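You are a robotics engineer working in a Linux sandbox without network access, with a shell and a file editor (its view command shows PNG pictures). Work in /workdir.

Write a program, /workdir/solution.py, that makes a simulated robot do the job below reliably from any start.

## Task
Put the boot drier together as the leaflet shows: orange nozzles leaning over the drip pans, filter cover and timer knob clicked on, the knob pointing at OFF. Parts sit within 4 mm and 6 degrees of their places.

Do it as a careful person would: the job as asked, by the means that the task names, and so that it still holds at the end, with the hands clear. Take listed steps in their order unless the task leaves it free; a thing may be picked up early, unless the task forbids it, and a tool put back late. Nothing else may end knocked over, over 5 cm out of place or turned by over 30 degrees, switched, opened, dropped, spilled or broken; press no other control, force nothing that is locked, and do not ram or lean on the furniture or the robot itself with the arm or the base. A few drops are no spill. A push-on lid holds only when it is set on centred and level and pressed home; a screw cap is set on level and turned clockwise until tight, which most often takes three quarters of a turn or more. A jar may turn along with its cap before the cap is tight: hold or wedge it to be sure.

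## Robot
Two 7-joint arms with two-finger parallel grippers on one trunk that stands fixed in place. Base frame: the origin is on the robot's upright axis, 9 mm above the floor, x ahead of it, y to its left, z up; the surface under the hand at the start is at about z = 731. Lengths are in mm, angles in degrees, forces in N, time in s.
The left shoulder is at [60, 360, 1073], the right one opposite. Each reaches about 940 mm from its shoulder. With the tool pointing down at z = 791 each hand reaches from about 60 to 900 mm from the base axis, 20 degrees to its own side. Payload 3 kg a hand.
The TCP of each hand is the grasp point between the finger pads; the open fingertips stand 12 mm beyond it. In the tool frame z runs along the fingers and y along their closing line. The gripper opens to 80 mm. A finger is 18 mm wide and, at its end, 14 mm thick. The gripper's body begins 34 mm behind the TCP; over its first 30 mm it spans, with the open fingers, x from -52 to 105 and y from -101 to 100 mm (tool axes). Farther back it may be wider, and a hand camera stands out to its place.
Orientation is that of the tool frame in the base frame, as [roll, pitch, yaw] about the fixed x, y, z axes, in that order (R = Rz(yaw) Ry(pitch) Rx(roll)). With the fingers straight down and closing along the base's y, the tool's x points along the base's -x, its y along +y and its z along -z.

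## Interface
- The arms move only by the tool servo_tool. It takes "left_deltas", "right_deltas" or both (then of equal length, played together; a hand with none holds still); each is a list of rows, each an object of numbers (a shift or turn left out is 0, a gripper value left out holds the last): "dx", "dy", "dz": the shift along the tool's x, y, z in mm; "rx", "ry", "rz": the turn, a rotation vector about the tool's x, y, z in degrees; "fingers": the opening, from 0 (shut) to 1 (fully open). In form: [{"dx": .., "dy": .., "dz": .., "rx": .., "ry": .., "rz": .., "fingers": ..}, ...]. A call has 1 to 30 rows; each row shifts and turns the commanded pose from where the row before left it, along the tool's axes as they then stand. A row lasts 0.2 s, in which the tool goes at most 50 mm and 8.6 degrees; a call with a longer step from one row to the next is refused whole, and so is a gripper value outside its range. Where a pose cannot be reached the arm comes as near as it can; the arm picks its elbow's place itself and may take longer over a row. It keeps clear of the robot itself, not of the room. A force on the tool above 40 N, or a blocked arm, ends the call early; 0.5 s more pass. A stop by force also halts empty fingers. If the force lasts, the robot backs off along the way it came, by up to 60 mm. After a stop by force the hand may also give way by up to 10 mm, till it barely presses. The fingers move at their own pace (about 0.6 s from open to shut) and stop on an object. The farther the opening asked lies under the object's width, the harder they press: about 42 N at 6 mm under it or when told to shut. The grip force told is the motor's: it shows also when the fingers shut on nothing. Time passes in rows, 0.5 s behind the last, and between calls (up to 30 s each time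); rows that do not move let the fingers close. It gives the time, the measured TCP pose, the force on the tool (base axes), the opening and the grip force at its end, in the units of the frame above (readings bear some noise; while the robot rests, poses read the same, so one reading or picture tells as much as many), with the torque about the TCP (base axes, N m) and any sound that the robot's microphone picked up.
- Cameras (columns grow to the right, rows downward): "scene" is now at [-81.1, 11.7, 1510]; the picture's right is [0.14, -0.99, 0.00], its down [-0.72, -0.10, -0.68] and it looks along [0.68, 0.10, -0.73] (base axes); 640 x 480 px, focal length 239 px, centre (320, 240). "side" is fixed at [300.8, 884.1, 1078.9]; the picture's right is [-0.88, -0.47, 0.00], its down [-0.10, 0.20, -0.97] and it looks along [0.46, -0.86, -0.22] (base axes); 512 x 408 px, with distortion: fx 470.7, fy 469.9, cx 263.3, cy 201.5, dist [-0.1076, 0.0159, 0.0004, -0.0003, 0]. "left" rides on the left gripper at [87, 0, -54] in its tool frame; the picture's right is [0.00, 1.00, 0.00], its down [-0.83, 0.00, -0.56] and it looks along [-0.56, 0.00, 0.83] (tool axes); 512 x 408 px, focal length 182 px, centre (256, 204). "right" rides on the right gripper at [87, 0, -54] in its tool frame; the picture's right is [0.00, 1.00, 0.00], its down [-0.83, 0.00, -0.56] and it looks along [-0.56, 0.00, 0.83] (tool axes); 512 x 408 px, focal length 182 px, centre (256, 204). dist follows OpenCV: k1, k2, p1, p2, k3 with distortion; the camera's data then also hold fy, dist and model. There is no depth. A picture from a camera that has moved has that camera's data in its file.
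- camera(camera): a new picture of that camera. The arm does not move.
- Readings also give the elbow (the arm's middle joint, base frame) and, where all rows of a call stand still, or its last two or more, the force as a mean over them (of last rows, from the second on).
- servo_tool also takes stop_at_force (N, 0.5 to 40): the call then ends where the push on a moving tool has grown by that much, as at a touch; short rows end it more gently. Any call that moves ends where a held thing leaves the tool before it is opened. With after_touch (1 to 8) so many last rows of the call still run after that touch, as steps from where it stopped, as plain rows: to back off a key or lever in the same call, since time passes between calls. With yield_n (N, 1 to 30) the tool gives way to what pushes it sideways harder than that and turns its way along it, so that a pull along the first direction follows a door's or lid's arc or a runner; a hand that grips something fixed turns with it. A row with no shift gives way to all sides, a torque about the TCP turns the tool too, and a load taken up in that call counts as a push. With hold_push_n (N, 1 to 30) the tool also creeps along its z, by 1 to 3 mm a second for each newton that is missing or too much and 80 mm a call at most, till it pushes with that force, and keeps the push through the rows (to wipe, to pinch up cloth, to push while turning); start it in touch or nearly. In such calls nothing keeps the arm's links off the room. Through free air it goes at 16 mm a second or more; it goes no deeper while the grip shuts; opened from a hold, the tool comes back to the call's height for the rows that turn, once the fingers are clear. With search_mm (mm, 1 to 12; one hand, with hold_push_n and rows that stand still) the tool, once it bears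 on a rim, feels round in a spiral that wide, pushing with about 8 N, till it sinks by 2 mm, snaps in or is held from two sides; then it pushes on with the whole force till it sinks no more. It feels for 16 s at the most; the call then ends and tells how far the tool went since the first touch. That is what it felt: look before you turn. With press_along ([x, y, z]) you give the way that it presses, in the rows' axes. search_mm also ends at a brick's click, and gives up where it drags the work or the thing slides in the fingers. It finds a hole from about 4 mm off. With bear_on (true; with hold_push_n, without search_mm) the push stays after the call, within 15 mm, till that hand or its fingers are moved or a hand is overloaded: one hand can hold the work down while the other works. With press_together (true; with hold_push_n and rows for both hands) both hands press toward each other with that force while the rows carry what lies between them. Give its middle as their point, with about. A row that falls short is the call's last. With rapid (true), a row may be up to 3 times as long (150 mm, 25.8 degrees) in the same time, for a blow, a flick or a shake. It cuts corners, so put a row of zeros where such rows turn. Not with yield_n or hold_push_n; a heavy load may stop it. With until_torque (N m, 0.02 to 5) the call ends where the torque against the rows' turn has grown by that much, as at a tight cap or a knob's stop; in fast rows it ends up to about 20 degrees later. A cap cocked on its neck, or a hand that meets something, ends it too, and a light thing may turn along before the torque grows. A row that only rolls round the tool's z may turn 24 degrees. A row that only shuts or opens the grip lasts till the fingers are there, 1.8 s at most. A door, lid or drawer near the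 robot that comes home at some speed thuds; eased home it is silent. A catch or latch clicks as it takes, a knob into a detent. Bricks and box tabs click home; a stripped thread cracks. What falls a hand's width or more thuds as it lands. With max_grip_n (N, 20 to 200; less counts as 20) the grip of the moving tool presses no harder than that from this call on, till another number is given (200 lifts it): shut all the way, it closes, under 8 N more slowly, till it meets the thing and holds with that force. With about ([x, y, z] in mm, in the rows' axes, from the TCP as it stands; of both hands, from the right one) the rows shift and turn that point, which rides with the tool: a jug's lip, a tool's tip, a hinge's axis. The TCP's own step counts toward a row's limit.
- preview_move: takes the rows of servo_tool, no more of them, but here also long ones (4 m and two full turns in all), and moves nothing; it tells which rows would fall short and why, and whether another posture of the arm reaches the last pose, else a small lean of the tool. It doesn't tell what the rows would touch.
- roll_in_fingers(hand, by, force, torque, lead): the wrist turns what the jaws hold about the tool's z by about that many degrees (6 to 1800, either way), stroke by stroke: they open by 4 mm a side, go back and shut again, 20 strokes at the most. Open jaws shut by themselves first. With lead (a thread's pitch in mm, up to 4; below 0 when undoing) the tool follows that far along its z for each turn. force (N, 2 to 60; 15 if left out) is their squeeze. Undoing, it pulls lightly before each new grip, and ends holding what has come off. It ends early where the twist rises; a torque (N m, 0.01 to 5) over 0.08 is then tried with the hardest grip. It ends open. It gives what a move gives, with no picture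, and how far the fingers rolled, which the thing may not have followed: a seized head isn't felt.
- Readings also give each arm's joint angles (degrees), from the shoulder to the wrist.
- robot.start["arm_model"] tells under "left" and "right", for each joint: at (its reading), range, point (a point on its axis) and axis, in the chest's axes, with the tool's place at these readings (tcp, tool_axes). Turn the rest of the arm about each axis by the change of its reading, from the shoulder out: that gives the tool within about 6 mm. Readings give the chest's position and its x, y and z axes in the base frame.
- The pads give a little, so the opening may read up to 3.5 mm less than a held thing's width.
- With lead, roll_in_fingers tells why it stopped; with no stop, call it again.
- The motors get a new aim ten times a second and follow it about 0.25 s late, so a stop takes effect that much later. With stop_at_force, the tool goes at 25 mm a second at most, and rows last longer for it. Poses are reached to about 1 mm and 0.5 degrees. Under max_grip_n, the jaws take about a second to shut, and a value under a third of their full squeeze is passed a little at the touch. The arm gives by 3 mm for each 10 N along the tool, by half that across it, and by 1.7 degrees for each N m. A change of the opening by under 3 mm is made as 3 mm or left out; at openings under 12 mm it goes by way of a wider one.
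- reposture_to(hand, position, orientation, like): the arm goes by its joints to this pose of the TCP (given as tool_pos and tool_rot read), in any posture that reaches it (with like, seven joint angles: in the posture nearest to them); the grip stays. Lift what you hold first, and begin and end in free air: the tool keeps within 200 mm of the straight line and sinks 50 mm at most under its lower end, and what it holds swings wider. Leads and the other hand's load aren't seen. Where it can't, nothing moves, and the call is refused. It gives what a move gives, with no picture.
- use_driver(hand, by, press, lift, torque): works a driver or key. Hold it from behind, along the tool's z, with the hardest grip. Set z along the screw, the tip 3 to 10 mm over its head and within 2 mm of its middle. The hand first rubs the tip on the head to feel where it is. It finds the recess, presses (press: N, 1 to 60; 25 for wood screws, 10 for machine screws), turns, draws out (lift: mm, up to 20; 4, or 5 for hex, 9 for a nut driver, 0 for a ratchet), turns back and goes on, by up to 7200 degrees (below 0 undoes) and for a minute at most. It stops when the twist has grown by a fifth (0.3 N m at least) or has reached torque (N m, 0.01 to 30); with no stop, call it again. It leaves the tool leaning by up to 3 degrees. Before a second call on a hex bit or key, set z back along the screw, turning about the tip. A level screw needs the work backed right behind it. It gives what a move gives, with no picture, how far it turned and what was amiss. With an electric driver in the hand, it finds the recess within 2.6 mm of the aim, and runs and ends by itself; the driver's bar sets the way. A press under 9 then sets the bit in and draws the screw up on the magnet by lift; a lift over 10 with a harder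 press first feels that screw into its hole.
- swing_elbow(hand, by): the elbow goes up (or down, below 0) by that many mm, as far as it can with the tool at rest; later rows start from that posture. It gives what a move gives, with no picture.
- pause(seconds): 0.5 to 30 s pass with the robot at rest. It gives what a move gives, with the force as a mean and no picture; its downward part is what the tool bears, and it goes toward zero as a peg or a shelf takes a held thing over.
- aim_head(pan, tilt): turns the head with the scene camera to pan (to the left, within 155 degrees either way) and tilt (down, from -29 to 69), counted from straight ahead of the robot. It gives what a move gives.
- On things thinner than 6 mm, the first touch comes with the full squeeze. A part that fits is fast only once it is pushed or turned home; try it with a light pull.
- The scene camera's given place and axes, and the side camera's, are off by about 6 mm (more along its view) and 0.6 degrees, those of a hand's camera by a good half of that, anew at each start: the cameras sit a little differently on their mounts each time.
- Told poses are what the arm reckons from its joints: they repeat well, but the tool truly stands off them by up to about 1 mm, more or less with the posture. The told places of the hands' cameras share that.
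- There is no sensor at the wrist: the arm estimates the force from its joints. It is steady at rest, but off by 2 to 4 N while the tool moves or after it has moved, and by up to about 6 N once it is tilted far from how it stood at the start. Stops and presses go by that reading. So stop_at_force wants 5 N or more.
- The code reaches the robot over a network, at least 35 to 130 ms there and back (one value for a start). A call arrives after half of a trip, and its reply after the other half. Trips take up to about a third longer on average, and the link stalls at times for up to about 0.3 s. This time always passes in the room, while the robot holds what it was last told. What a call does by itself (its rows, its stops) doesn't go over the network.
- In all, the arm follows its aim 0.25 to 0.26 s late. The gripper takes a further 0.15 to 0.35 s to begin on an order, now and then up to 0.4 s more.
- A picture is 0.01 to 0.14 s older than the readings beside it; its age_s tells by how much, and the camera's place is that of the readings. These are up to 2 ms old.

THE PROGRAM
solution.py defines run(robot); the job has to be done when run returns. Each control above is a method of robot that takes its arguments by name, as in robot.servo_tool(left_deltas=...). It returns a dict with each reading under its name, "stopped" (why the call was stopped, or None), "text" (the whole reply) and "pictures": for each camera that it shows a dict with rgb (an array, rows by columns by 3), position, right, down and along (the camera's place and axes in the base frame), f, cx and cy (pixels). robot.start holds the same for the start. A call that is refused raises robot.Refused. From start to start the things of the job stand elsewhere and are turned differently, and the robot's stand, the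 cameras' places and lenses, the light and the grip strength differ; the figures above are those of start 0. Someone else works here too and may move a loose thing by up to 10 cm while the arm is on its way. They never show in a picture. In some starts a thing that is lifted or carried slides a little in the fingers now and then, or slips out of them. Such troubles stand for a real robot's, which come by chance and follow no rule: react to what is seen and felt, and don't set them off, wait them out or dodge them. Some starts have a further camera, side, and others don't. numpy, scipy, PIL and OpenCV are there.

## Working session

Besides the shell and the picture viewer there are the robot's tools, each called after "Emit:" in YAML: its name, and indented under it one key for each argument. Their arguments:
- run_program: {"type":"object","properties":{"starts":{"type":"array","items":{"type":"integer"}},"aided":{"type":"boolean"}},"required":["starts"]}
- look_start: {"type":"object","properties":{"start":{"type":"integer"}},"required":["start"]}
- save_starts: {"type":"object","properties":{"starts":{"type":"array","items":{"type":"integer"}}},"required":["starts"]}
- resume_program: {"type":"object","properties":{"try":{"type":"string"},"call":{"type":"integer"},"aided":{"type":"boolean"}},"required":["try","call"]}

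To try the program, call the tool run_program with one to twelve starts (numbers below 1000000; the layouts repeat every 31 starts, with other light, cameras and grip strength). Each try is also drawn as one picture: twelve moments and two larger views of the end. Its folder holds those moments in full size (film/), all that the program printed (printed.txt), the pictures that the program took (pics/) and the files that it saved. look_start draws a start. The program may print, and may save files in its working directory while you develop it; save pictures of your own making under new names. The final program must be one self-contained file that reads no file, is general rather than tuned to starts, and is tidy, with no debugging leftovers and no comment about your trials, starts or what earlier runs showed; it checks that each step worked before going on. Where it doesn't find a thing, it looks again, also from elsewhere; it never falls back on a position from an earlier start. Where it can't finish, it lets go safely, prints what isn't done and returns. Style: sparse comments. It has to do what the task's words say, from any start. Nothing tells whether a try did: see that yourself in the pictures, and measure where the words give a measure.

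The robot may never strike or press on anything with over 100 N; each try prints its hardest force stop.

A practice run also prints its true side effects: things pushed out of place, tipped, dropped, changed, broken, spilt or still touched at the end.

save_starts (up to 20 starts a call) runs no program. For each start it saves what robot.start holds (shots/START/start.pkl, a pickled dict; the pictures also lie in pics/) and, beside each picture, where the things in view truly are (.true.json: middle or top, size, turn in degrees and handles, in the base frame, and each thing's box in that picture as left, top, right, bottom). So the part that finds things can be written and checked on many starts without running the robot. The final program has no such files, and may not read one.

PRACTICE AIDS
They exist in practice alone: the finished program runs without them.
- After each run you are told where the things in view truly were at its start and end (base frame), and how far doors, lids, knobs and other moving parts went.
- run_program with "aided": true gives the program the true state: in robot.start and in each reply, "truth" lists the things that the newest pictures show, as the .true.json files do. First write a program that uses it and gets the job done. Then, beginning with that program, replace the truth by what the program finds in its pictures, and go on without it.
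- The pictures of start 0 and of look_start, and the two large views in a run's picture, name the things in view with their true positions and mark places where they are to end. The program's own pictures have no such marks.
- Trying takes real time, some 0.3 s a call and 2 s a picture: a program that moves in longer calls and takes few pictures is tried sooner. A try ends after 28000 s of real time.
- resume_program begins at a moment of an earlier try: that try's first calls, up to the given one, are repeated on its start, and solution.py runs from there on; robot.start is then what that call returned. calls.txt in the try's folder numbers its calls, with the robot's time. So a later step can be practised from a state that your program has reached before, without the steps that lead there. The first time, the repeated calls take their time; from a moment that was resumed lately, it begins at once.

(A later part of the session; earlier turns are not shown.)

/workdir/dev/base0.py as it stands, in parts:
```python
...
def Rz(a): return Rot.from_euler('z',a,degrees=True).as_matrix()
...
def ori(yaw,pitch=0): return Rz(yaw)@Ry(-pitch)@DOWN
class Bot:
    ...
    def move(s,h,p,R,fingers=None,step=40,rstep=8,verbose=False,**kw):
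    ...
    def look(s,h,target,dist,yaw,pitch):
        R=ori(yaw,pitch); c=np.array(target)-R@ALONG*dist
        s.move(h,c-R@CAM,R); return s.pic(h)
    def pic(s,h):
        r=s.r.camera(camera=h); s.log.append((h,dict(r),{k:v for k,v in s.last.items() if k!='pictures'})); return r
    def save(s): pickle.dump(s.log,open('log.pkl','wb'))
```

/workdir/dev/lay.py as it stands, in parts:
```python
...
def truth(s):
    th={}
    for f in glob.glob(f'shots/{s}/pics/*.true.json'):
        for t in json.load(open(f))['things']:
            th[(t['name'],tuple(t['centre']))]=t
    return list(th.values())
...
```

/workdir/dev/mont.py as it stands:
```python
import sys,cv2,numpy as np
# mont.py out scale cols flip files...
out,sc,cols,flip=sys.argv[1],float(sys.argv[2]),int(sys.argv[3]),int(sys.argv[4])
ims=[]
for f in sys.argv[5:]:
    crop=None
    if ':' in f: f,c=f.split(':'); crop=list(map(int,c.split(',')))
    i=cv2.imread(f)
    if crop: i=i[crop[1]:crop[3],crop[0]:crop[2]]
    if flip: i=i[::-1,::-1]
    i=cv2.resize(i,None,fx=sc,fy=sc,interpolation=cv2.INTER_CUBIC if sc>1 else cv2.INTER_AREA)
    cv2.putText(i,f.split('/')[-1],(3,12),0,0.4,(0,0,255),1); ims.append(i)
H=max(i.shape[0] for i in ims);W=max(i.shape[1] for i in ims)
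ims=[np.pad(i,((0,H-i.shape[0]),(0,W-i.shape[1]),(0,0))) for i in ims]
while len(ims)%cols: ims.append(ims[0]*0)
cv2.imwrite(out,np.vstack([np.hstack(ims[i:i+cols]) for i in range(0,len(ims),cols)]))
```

View /workdir/pics/m1.png

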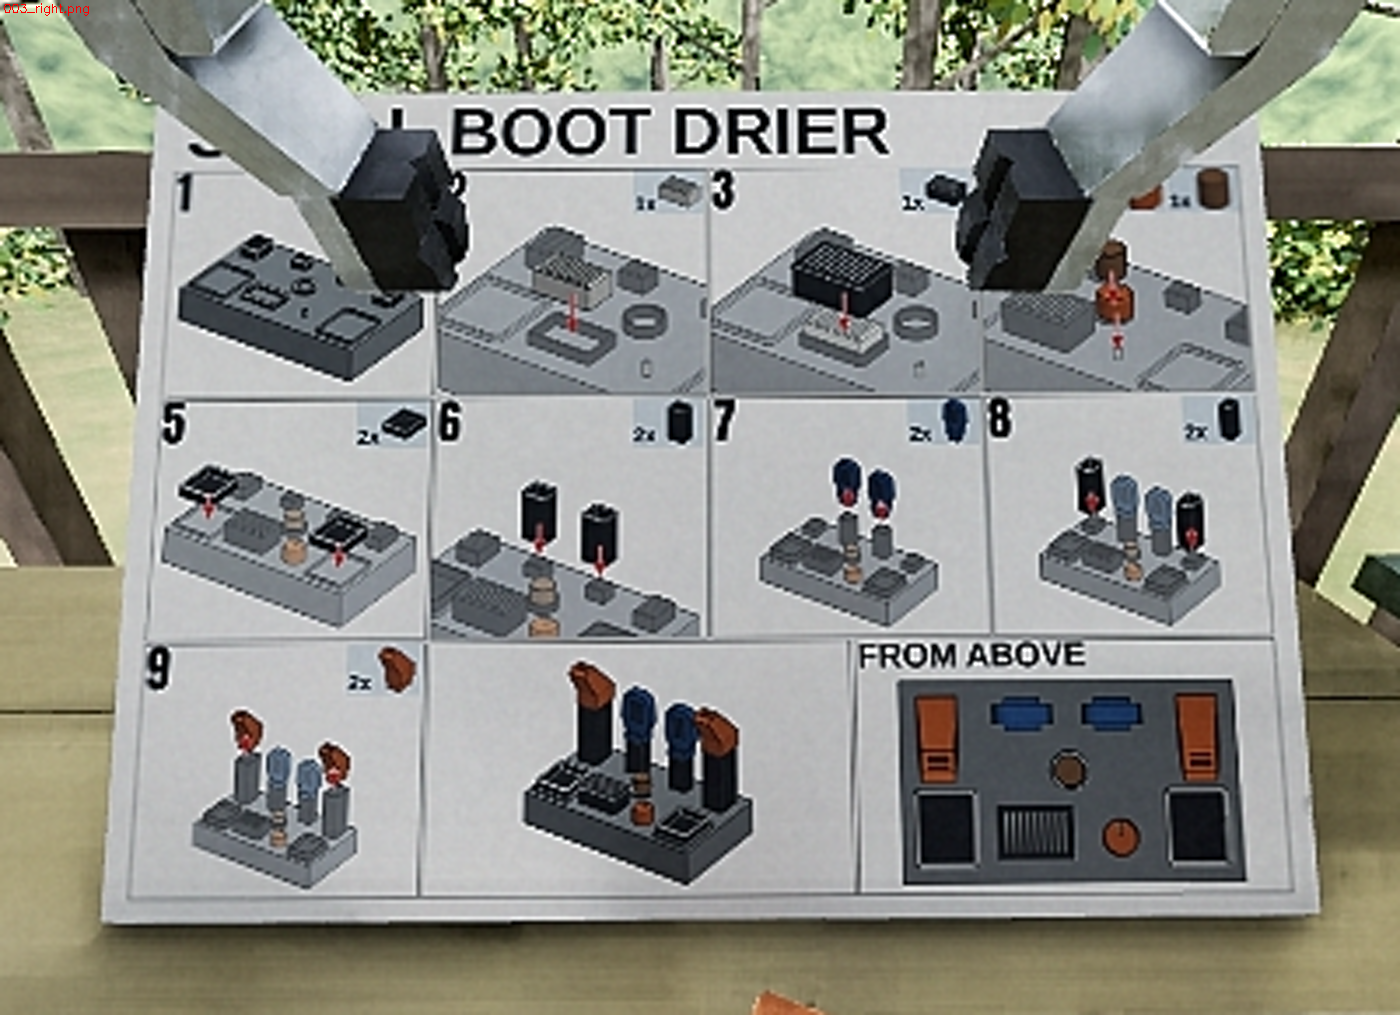

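View /workdir/pics/m2.png

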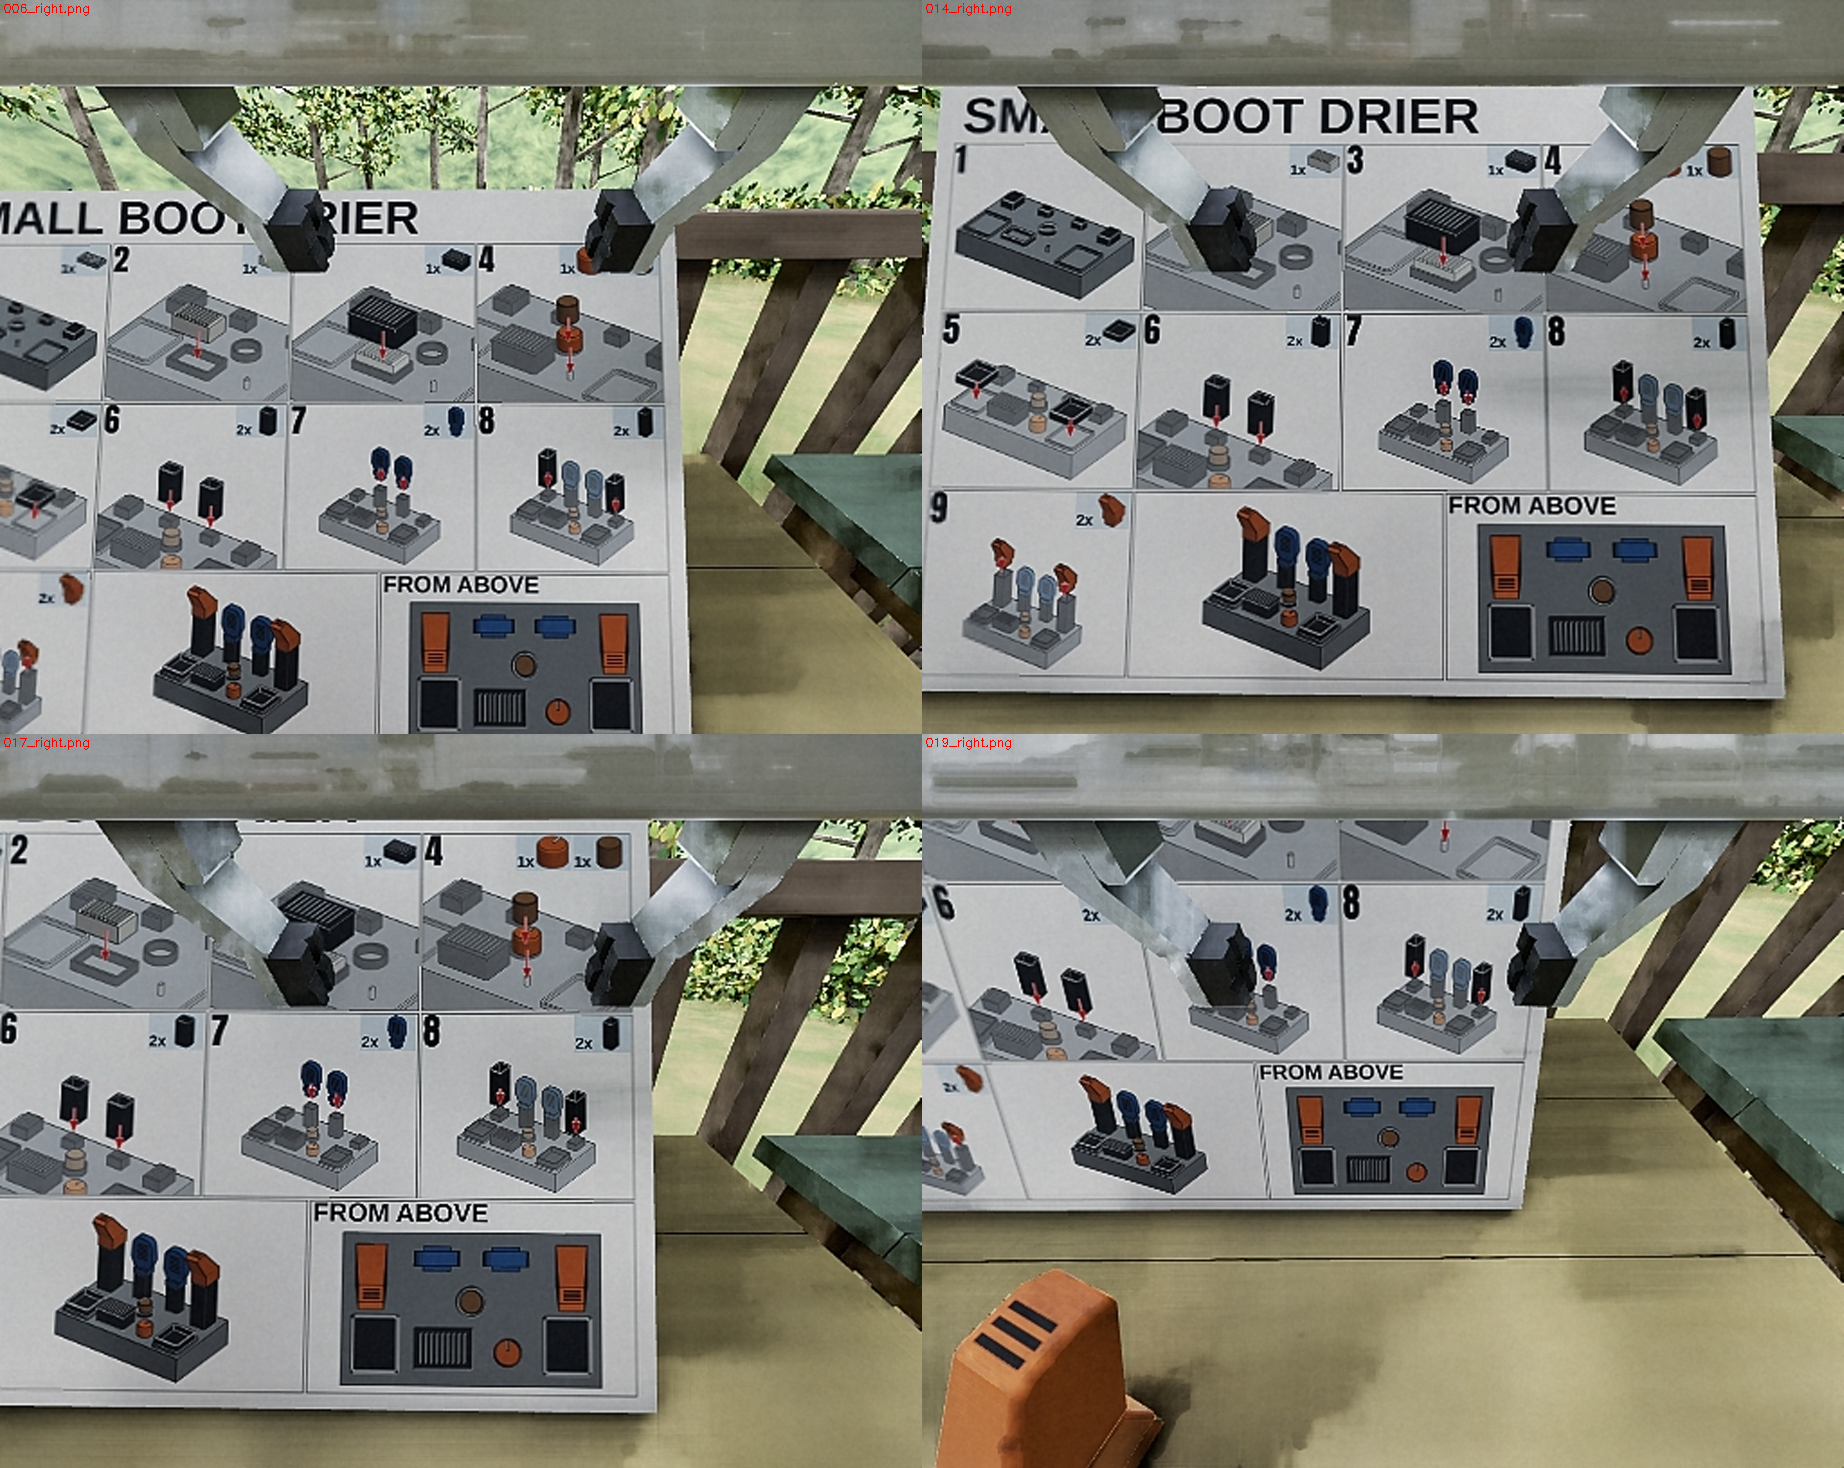

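View /workdir/pics/m3.png

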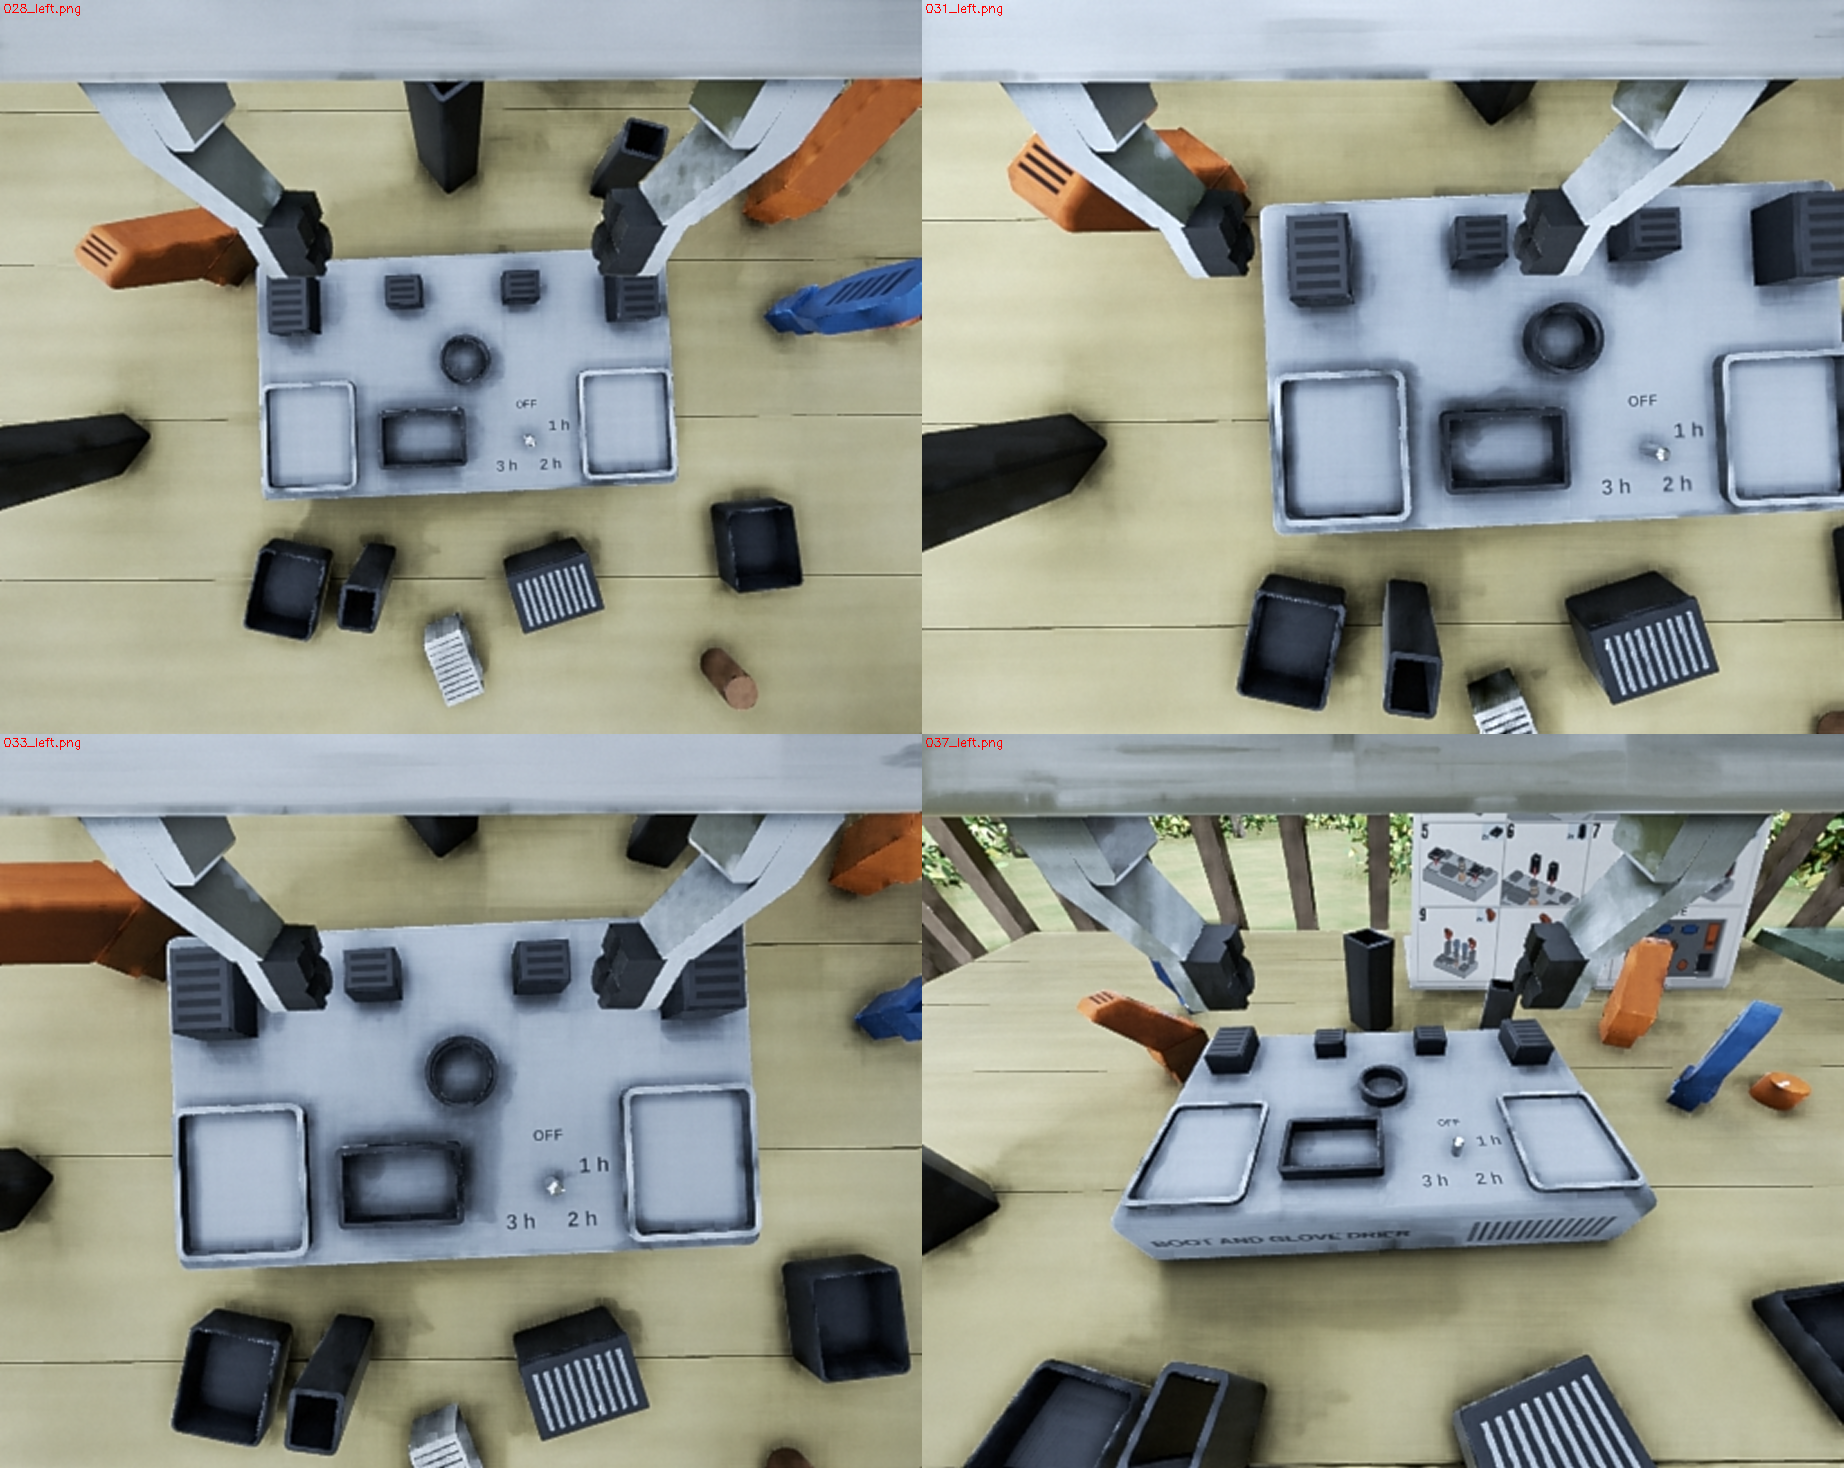

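```bash
cd /workdir
cat > dev/iso.py <<'E'
import sys; sys.path.insert(0,'dev')
from lay import *
best={}
for s in range(31):
    T=truth(s); U=[t for t in T if t['name']=='drier unit'][0]
    a=np.radians(U['yaw']);R=np.array([[np.cos(a),-np.sin(a)],[np.sin(a),np.cos(a)]])
    far=[]
    for t in T:
        if t['name'] in('drier unit','leaflet'): continue
        c=np.array(t['centre'][:2])
        d=min(np.linalg.norm(c-o['centre'][:2])-max(o['size'][:2])/2+(50 if o['size'][2]<30 else 0) for o in T if o is not t and o['name'] not in('drier unit','leaflet'))
        du=np.linalg.norm(np.maximum(abs(R.T@(c-U['centre'][:2]))-[142,82],0))
        r=[np.linalg.norm(c-[60,y]) for y in(360,-360)]
        if min(r)<680: best.setdefault(t['name'],[]).append((round(min(d,du)),s,t['centre'][:2],round(min(r))))
        if min(r)>790: far.append((t['name'],round(min(r))))
    tg=[[round(np.linalg.norm(R@p+U['centre'][:2]-[60,y])) for y in(360,-360)] for p in([-118,52],[-40,58],[40,58],[118,52],[-108,-40],[108,-40],[-30,-42],[42,-46])]
    print(s,tg,far)
for k,v in best.items(): print(k,sorted(v)[::-1][:6])
E
python3 dev/iso.py
```

```text
0 [[805, 998], [824, 957], [846, 914], [867, 872], [715, 921], [779, 796], [730, 870], [748, 825]] [('boot nozzle', 909), ('boot nozzle', 807)]
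1 [[656, 845], [688, 803], [723, 760], [758, 720], [572, 769], [677, 642], [601, 717], [634, 671]] [('glove paddle', 799), ('boot duct', 812), ('glove duct', 810)]
2 [[654, 924], [677, 879], [703, 834], [731, 789], [565, 850], [646, 714], [585, 796], [609, 747]] [('glove duct', 832)]
3 [[697, 831], [733, 794], [771, 757], [809, 721], [615, 752], [730, 639], [649, 704], [685, 663]] [('glove duct', 884)]
4 [[710, 922], [739, 884], [771, 845], [803, 807], [624, 842], [720, 727], [650, 794], [680, 752]] [('boot duct', 807)]
5 [[582, 891], [660, 942], [740, 994], [818, 1043], [596, 823], [811, 973], [674, 873], [746, 920]] []
6 [[790, 924], [814, 883], [839, 841], [865, 800], [702, 847], [779, 722], [721, 796], [744, 751]] [('glove duct', 851), ('glove paddle', 869)]
7 [[821, 940], [839, 895], [859, 849], [879, 803], [731, 866], [790, 730], [744, 812], [760, 763]] [('boot duct', 907), ('glove duct', 817), ('boot nozzle', 803)]
8 [[744, 905], [761, 856], [781, 806], [802, 757], [654, 835], [714, 687], [666, 776], [683, 724]] [('boot nozzle', 863)]
9 [[727, 845], [768, 815], [811, 786], [853, 758], [649, 761], [777, 672], [689, 721], [729, 687]] [('boot nozzle', 831), ('boot duct', 793)]
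10 [[663, 879], [685, 831], [711, 782], [738, 734], [574, 809], [652, 663], [593, 751], [616, 699]] []
11 [[729, 886], [735, 827], [743, 766], [753, 706], [637, 829], [662, 651], [636, 761], [641, 699]] [('boot duct', 802)]
12 [[966, 929], [899, 853], [830, 778], [761, 709], [920, 953], [722, 760], [847, 883], [779, 821]] []
13 [[648, 889], [668, 839], [692, 788], [717, 738], [559, 820], [631, 669], [575, 761], [596, 707]] []
14 [[734, 715], [793, 791], [859, 867], [929, 940], [803, 698], [970, 910], [862, 774], [921, 844]] []
15 [[697, 891], [719, 844], [744, 796], [770, 750], [608, 819], [684, 677], [626, 762], [649, 712]] [('boot duct', 856), ('glove paddle', 791), ('boot nozzle', 807)]
16 [[761, 909], [794, 875], [828, 840], [862, 806], [678, 828], [780, 723], [707, 783], [738, 745]] [('boot nozzle', 859)]
17 [[684, 1121], [688, 1074], [694, 1024], [704, 975], [591, 1048], [613, 905], [588, 992], [592, 941]] [('boot duct', 842), ('boot duct', 864), ('glove paddle', 790)]
18 [[986, 920], [923, 843], [856, 766], [791, 693], [934, 937], [745, 738], [864, 865], [799, 800]] []
19 [[726, 936], [744, 889], [765, 841], [787, 794], [636, 864], [699, 722], [649, 807], [668, 757]] [('glove duct', 818), ('glove duct', 863)]
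20 [[663, 861], [699, 824], [737, 788], [776, 753], [581, 780], [698, 671], [615, 734], [652, 694]] [('boot duct', 804)]
21 [[759, 878], [784, 834], [811, 790], [838, 747], [671, 803], [752, 671], [692, 749], [716, 702]] [('glove paddle', 865), ('boot duct', 794), ('glove duct', 818)]
22 [[702, 886], [730, 845], [761, 803], [792, 762], [615, 810], [709, 684], [640, 758], [669, 713]] [('glove duct', 814)]
23 [[774, 856], [824, 839], [875, 824], [924, 810], [705, 766], [855, 719], [754, 740], [802, 721]] [('boot duct', 827)]
24 [[729, 871], [769, 842], [811, 813], [853, 786], [650, 786], [776, 700], [689, 747], [729, 715]] [('glove paddle', 862)]
25 [[712, 862], [749, 828], [788, 794], [826, 762], [631, 780], [748, 678], [666, 736], [702, 698]] []
26 [[735, 931], [750, 881], [767, 829], [785, 779], [644, 862], [696, 710], [653, 803], [668, 749]] [('boot duct', 846), ('glove duct', 836)]
27 [[720, 917], [738, 869], [759, 819], [780, 770], [630, 846], [693, 700], [643, 788], [661, 736]] [('glove duct', 810)]
28 [[693, 908], [724, 870], [758, 832], [792, 795], [608, 828], [710, 714], [637, 780], [668, 739]] [('glove duct', 808), ('cedar block', 873)]
29 [[769, 964], [793, 924], [818, 883], [844, 843], [681, 886], [758, 765], [700, 836], [723, 793]] []
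30 [[750, 853], [786, 819], [823, 785], [860, 752], [668, 772], [780, 668], [701, 727], [736, 689]] [('glove duct', 818)]
glove duct [(158, 10, [671.0, -299.0], 614), (143, 2, [431.0, -17.0], 505), (139, 12, [547.0, 299.0], 491), (136, 0, [487.0, -157.0], 473), (120, 8, [533.0, 232.0], 490), (114, 23, [553.0, -230.0], 510)]
glove paddle [(184, 16, [560.0, 426.0], 504), (169, 17, [390.0, 416.0], 335), (161, 20, [689.0, -328.0], 630), (160, 14, [511.0, 186.0], 483), (159, 9, [444.0, 243.0], 401), (151, 7, [628.0, 368.0], 568)]
drip pan [(191, 11, [324.0, 188.0], 315), (186, 12, [346.0, 99.0], 387), (160, 14, [392.0, -242.0], 352), (147, 3, [389.0, 215.0], 360), (139, 17, [394.0, 583.0], 402), (131, 23, [551.0, 171.0], 526)]
air filter [(140, 12, [506.0, 112.0], 510), (136, 6, [552.0, 135.0], 541), (129, 30, [447.0, 80.0], 478), (128, 22, [473.0, 176.0], 452), (126, 4, [450.0, 171.0], 433), (125, 13, [405.0, 305.0], 349)]
timer knob [(137, 7, [568.0, -267.0], 516), (120, 4, [548.0, -205.0], 512), (119, 16, [487.0, -216.0], 451), (115, 5, [619.0, -219.0], 577), (112, 10, [403.0, -6.0], 493), (111, 27, [465.0, -55.0], 507)]
boot duct [(157, 14, [470.0, 9.0], 540), (142, 27, [495.0, 303.0], 439), (139, 8, [458.0, -151.0], 450), (133, 1, [590.0, 364.0], 530), (131, 25, [442.0, 112.0], 455), (117, 18, [579.0, 103.0], 579)]
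boot nozzle [(181, 22, [726.0, -306.0], 668), (132, 17, [590.0, 682.0], 620), (132, 4, [696.0, 486.0], 648), (129, 16, [691.0, -312.0], 633), (117, 14, [633.0, -411.0], 575), (117, 10, [556.0, 422.0], 500)]
cedar block [(186, 21, [450.0, -213.0], 417), (164, 19, [426.0, -192.0], 403), (142, 25, [404.0, -199.0], 380), (124, 10, [410.0, 174.0], 396), (123, 1, [411.0, -126.0], 422), (118, 11, [414.0, -135.0], 419)]
filter cover [(144, 8, [436.0, 73.0], 473), (133, 4, [453.0, 63.0], 493), (128, 3, [407.0, 87.0], 442), (122, 11, [449.0, 58.0], 492), (119, 29, [514.0, 71.0], 538), (118, 14, [523.0, -186.0], 495)]
```

Emit:
save_starts:
  starts: [31,62,49,1000,43]

```text
shots/31: start.pkl, pics/000_scene.true.json, pics/000_right.true.json, pics/000_left.true.json, pics/000_side.true.json
shots/62: start.pkl, pics/000_scene.true.json, pics/000_right.true.json, pics/000_left.true.json, pics/000_side.true.json
shots/49: start.pkl, pics/000_scene.true.json, pics/000_right.true.json, pics/000_left.true.json, pics/000_side.true.json
shots/1000: start.pkl, pics/000_scene.true.json, pics/000_right.true.json, pics/000_left.true.json, pics/000_side.true.json
shots/43: start.pkl, pics/000_scene.true.json, pics/000_right.true.json, pics/000_left.true.json, pics/000_side.true.json
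```

```bash
cd /workdir; python3 - <<'E'
import sys; sys.path.insert(0,'dev')
from lay import *
for s in(0,31,62,18,49,8,1000,12,43):
    T=truth(s); d=pickle.load(open(f'shots/{s}/start.pkl','rb'))
    print(s,d['left_tool_pos'],[(t['centre'],t['yaw']) for t in T if t['name'] in('drier unit','boot nozzle')],[p['f'] for p in d['pictures'].values()])
E
cat dev/base0.py > solution.py; cat >> solution.py <<'E'
WANT={(816,1):[('glove duct',547,299),('air filter',506,112),('drip pan',346,99)],(752,51):[('glove paddle',560,426),('timer knob',487,-216),('boot nozzle',691,-312)],(813,-54):[('boot duct',470,9),('filter cover',523,-186),('glove paddle',511,186),('drip pan',392,-242)],(654,116):[('cedar block',410,174),('boot nozzle',556,422),('glove duct',671,-299),('timer knob',403,-6)]}
def run(robot):
    b=Bot(robot)
    T=robot.start['truth']; U=T[0]; tz=U['foot_top_z'][0]
    key=tuple(map(int,U['centre'][:2]))
    park={'left':[450,560,1080],'right':[450,-560,1080]}
    for h in park: b.move(h,park[h],ori(0))
    for name,x,y in WANT[key]:
        t=min(T,key=lambda t:np.hypot(t['centre'][0]-x,t['centre'][1]-y))
        h='left' if y>0 else 'right'; H=t['size'][2]
        az=np.degrees(np.arctan2(y-(360 if y>0 else -360),x-60))
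        b.move(h,[x,y,tz+160],ori(az))
        print('PART',name)
        for yaw in(-100,-35,30,95):
            for pitch,back,z in((0,20,max(H+20,75)),(-28,0,max(H+20,75)),(15,75,110)):
                R=ori(az+yaw,pitch)
                b.move(h,np.array([x,y,tz+z])-Rz(az+yaw)@[back,0,0],R); b.pic(h); b.log[-1][1]['part']=name
        b.move(h,[x,y,tz+200],ori(az))
        b.move(h,park[h],ori(0))
    if key==(654,116):
        for h,ys in(('left',(220,116)),('right',(20,))):
          for y in ys:
            b.move(h,[640,y,tz+200],ori(0))
            for yaw in(-90,-30,30,90):
                for pitch,x,z in((0,660,125),(-20,620,125)):
                    b.move(h,[x,y,tz+z],ori(yaw,pitch)); b.pic(h); b.log[-1][1]['part']='drier unit'
          b.move(h,[640,y,tz+200],ori(0))
          b.move(h,park[h],ori(0))
        b.move('left',[560,120,1100],ori(0))
        b.move('right',[560,-330,1100],ori(45,20))
        b.look('right',[560,120,1160],290,90,50)
        for yaw,f in((0,80),(45,80),(90,80),(90,30),(0,30),(-45,30),(-90,30),(-90,80)):
            b.move('left',[560,120,1100],ori(yaw),fingers=f); robot.pause(seconds=1); b.pic('right'); b.log[-1][1]['part']='hand'
            b.pic('side');b.pic('left')
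    b.save()
E
```

```text
0 [541.4, 204.6, 1070.6] [([802.0, 125.0, 767.0], -91.0), ([967.0, 296.0, 776.0], -45.0), ([864.0, -285.0, 776.0], -154.0)] [239.0, 182.5, 182.5, 470.7]
31 [550.8, 181.4, 1020.4] [([702.0, 124.0, 776.0], -91.0), ([867.0, 295.0, 786.0], -45.0), ([764.0, -285.0, 786.0], -154.0)] [288.2, 182.5, 182.5, 504.3]
62 [577.9, 273.2, 1101.1] [([802.0, 125.0, 785.0], -91.0), ([967.0, 296.0, 794.0], -45.0), ([864.0, -285.0, 794.0], -154.0)] [290.3, 182.5, 182.5, 462.9]
18 [622.6, 171.5, 1015.0] [([818.0, -42.0, 780.0], -177.0), ([749.0, 148.0, 790.0], -96.0), ([694.0, -388.0, 790.0], 128.0)] [269.7, 182.5, 182.5, 504.3]
49 [655.8, 128.1, 1051.1] [([818.0, -42.0, 766.0], -177.0), ([749.0, 148.0, 775.0], -96.0), ([694.0, -388.0, 775.0], 128.0)] [323.8, 182.5, 182.5, 390.9]
8 [613.8, 244.3, 1016.1] [([715.0, 75.0, 776.0], -98.0), ([917.0, 256.0, 786.0], 126.0), ([676.0, -126.0, 786.0], -94.0)] [276.5, 182.5, 182.5, 366.9]
1000 [635.0, 212.3, 1090.7] [([715.0, 75.0, 783.0], -98.0), ([917.0, 256.0, 793.0], 126.0), ([676.0, -126.0, 793.0], -94.0)] [240.1, 182.5, 182.5, 367.6]
12 [582.6, 248.7, 1026.7] [([816.0, 1.0, 776.0], -179.0), ([681.0, 187.0, 785.0], 165.0), ([647.0, -251.0, 785.0], 131.0)] [310.7, 182.5, 182.5, 416.5]
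43 [525.7, 221.6, 1027.7] [([816.0, 1.0, 767.0], -179.0), ([681.0, 187.0, 776.0], 165.0), ([647.0, -251.0, 776.0], 131.0)] [324.7, 182.5, 182.5, 417.8]
```

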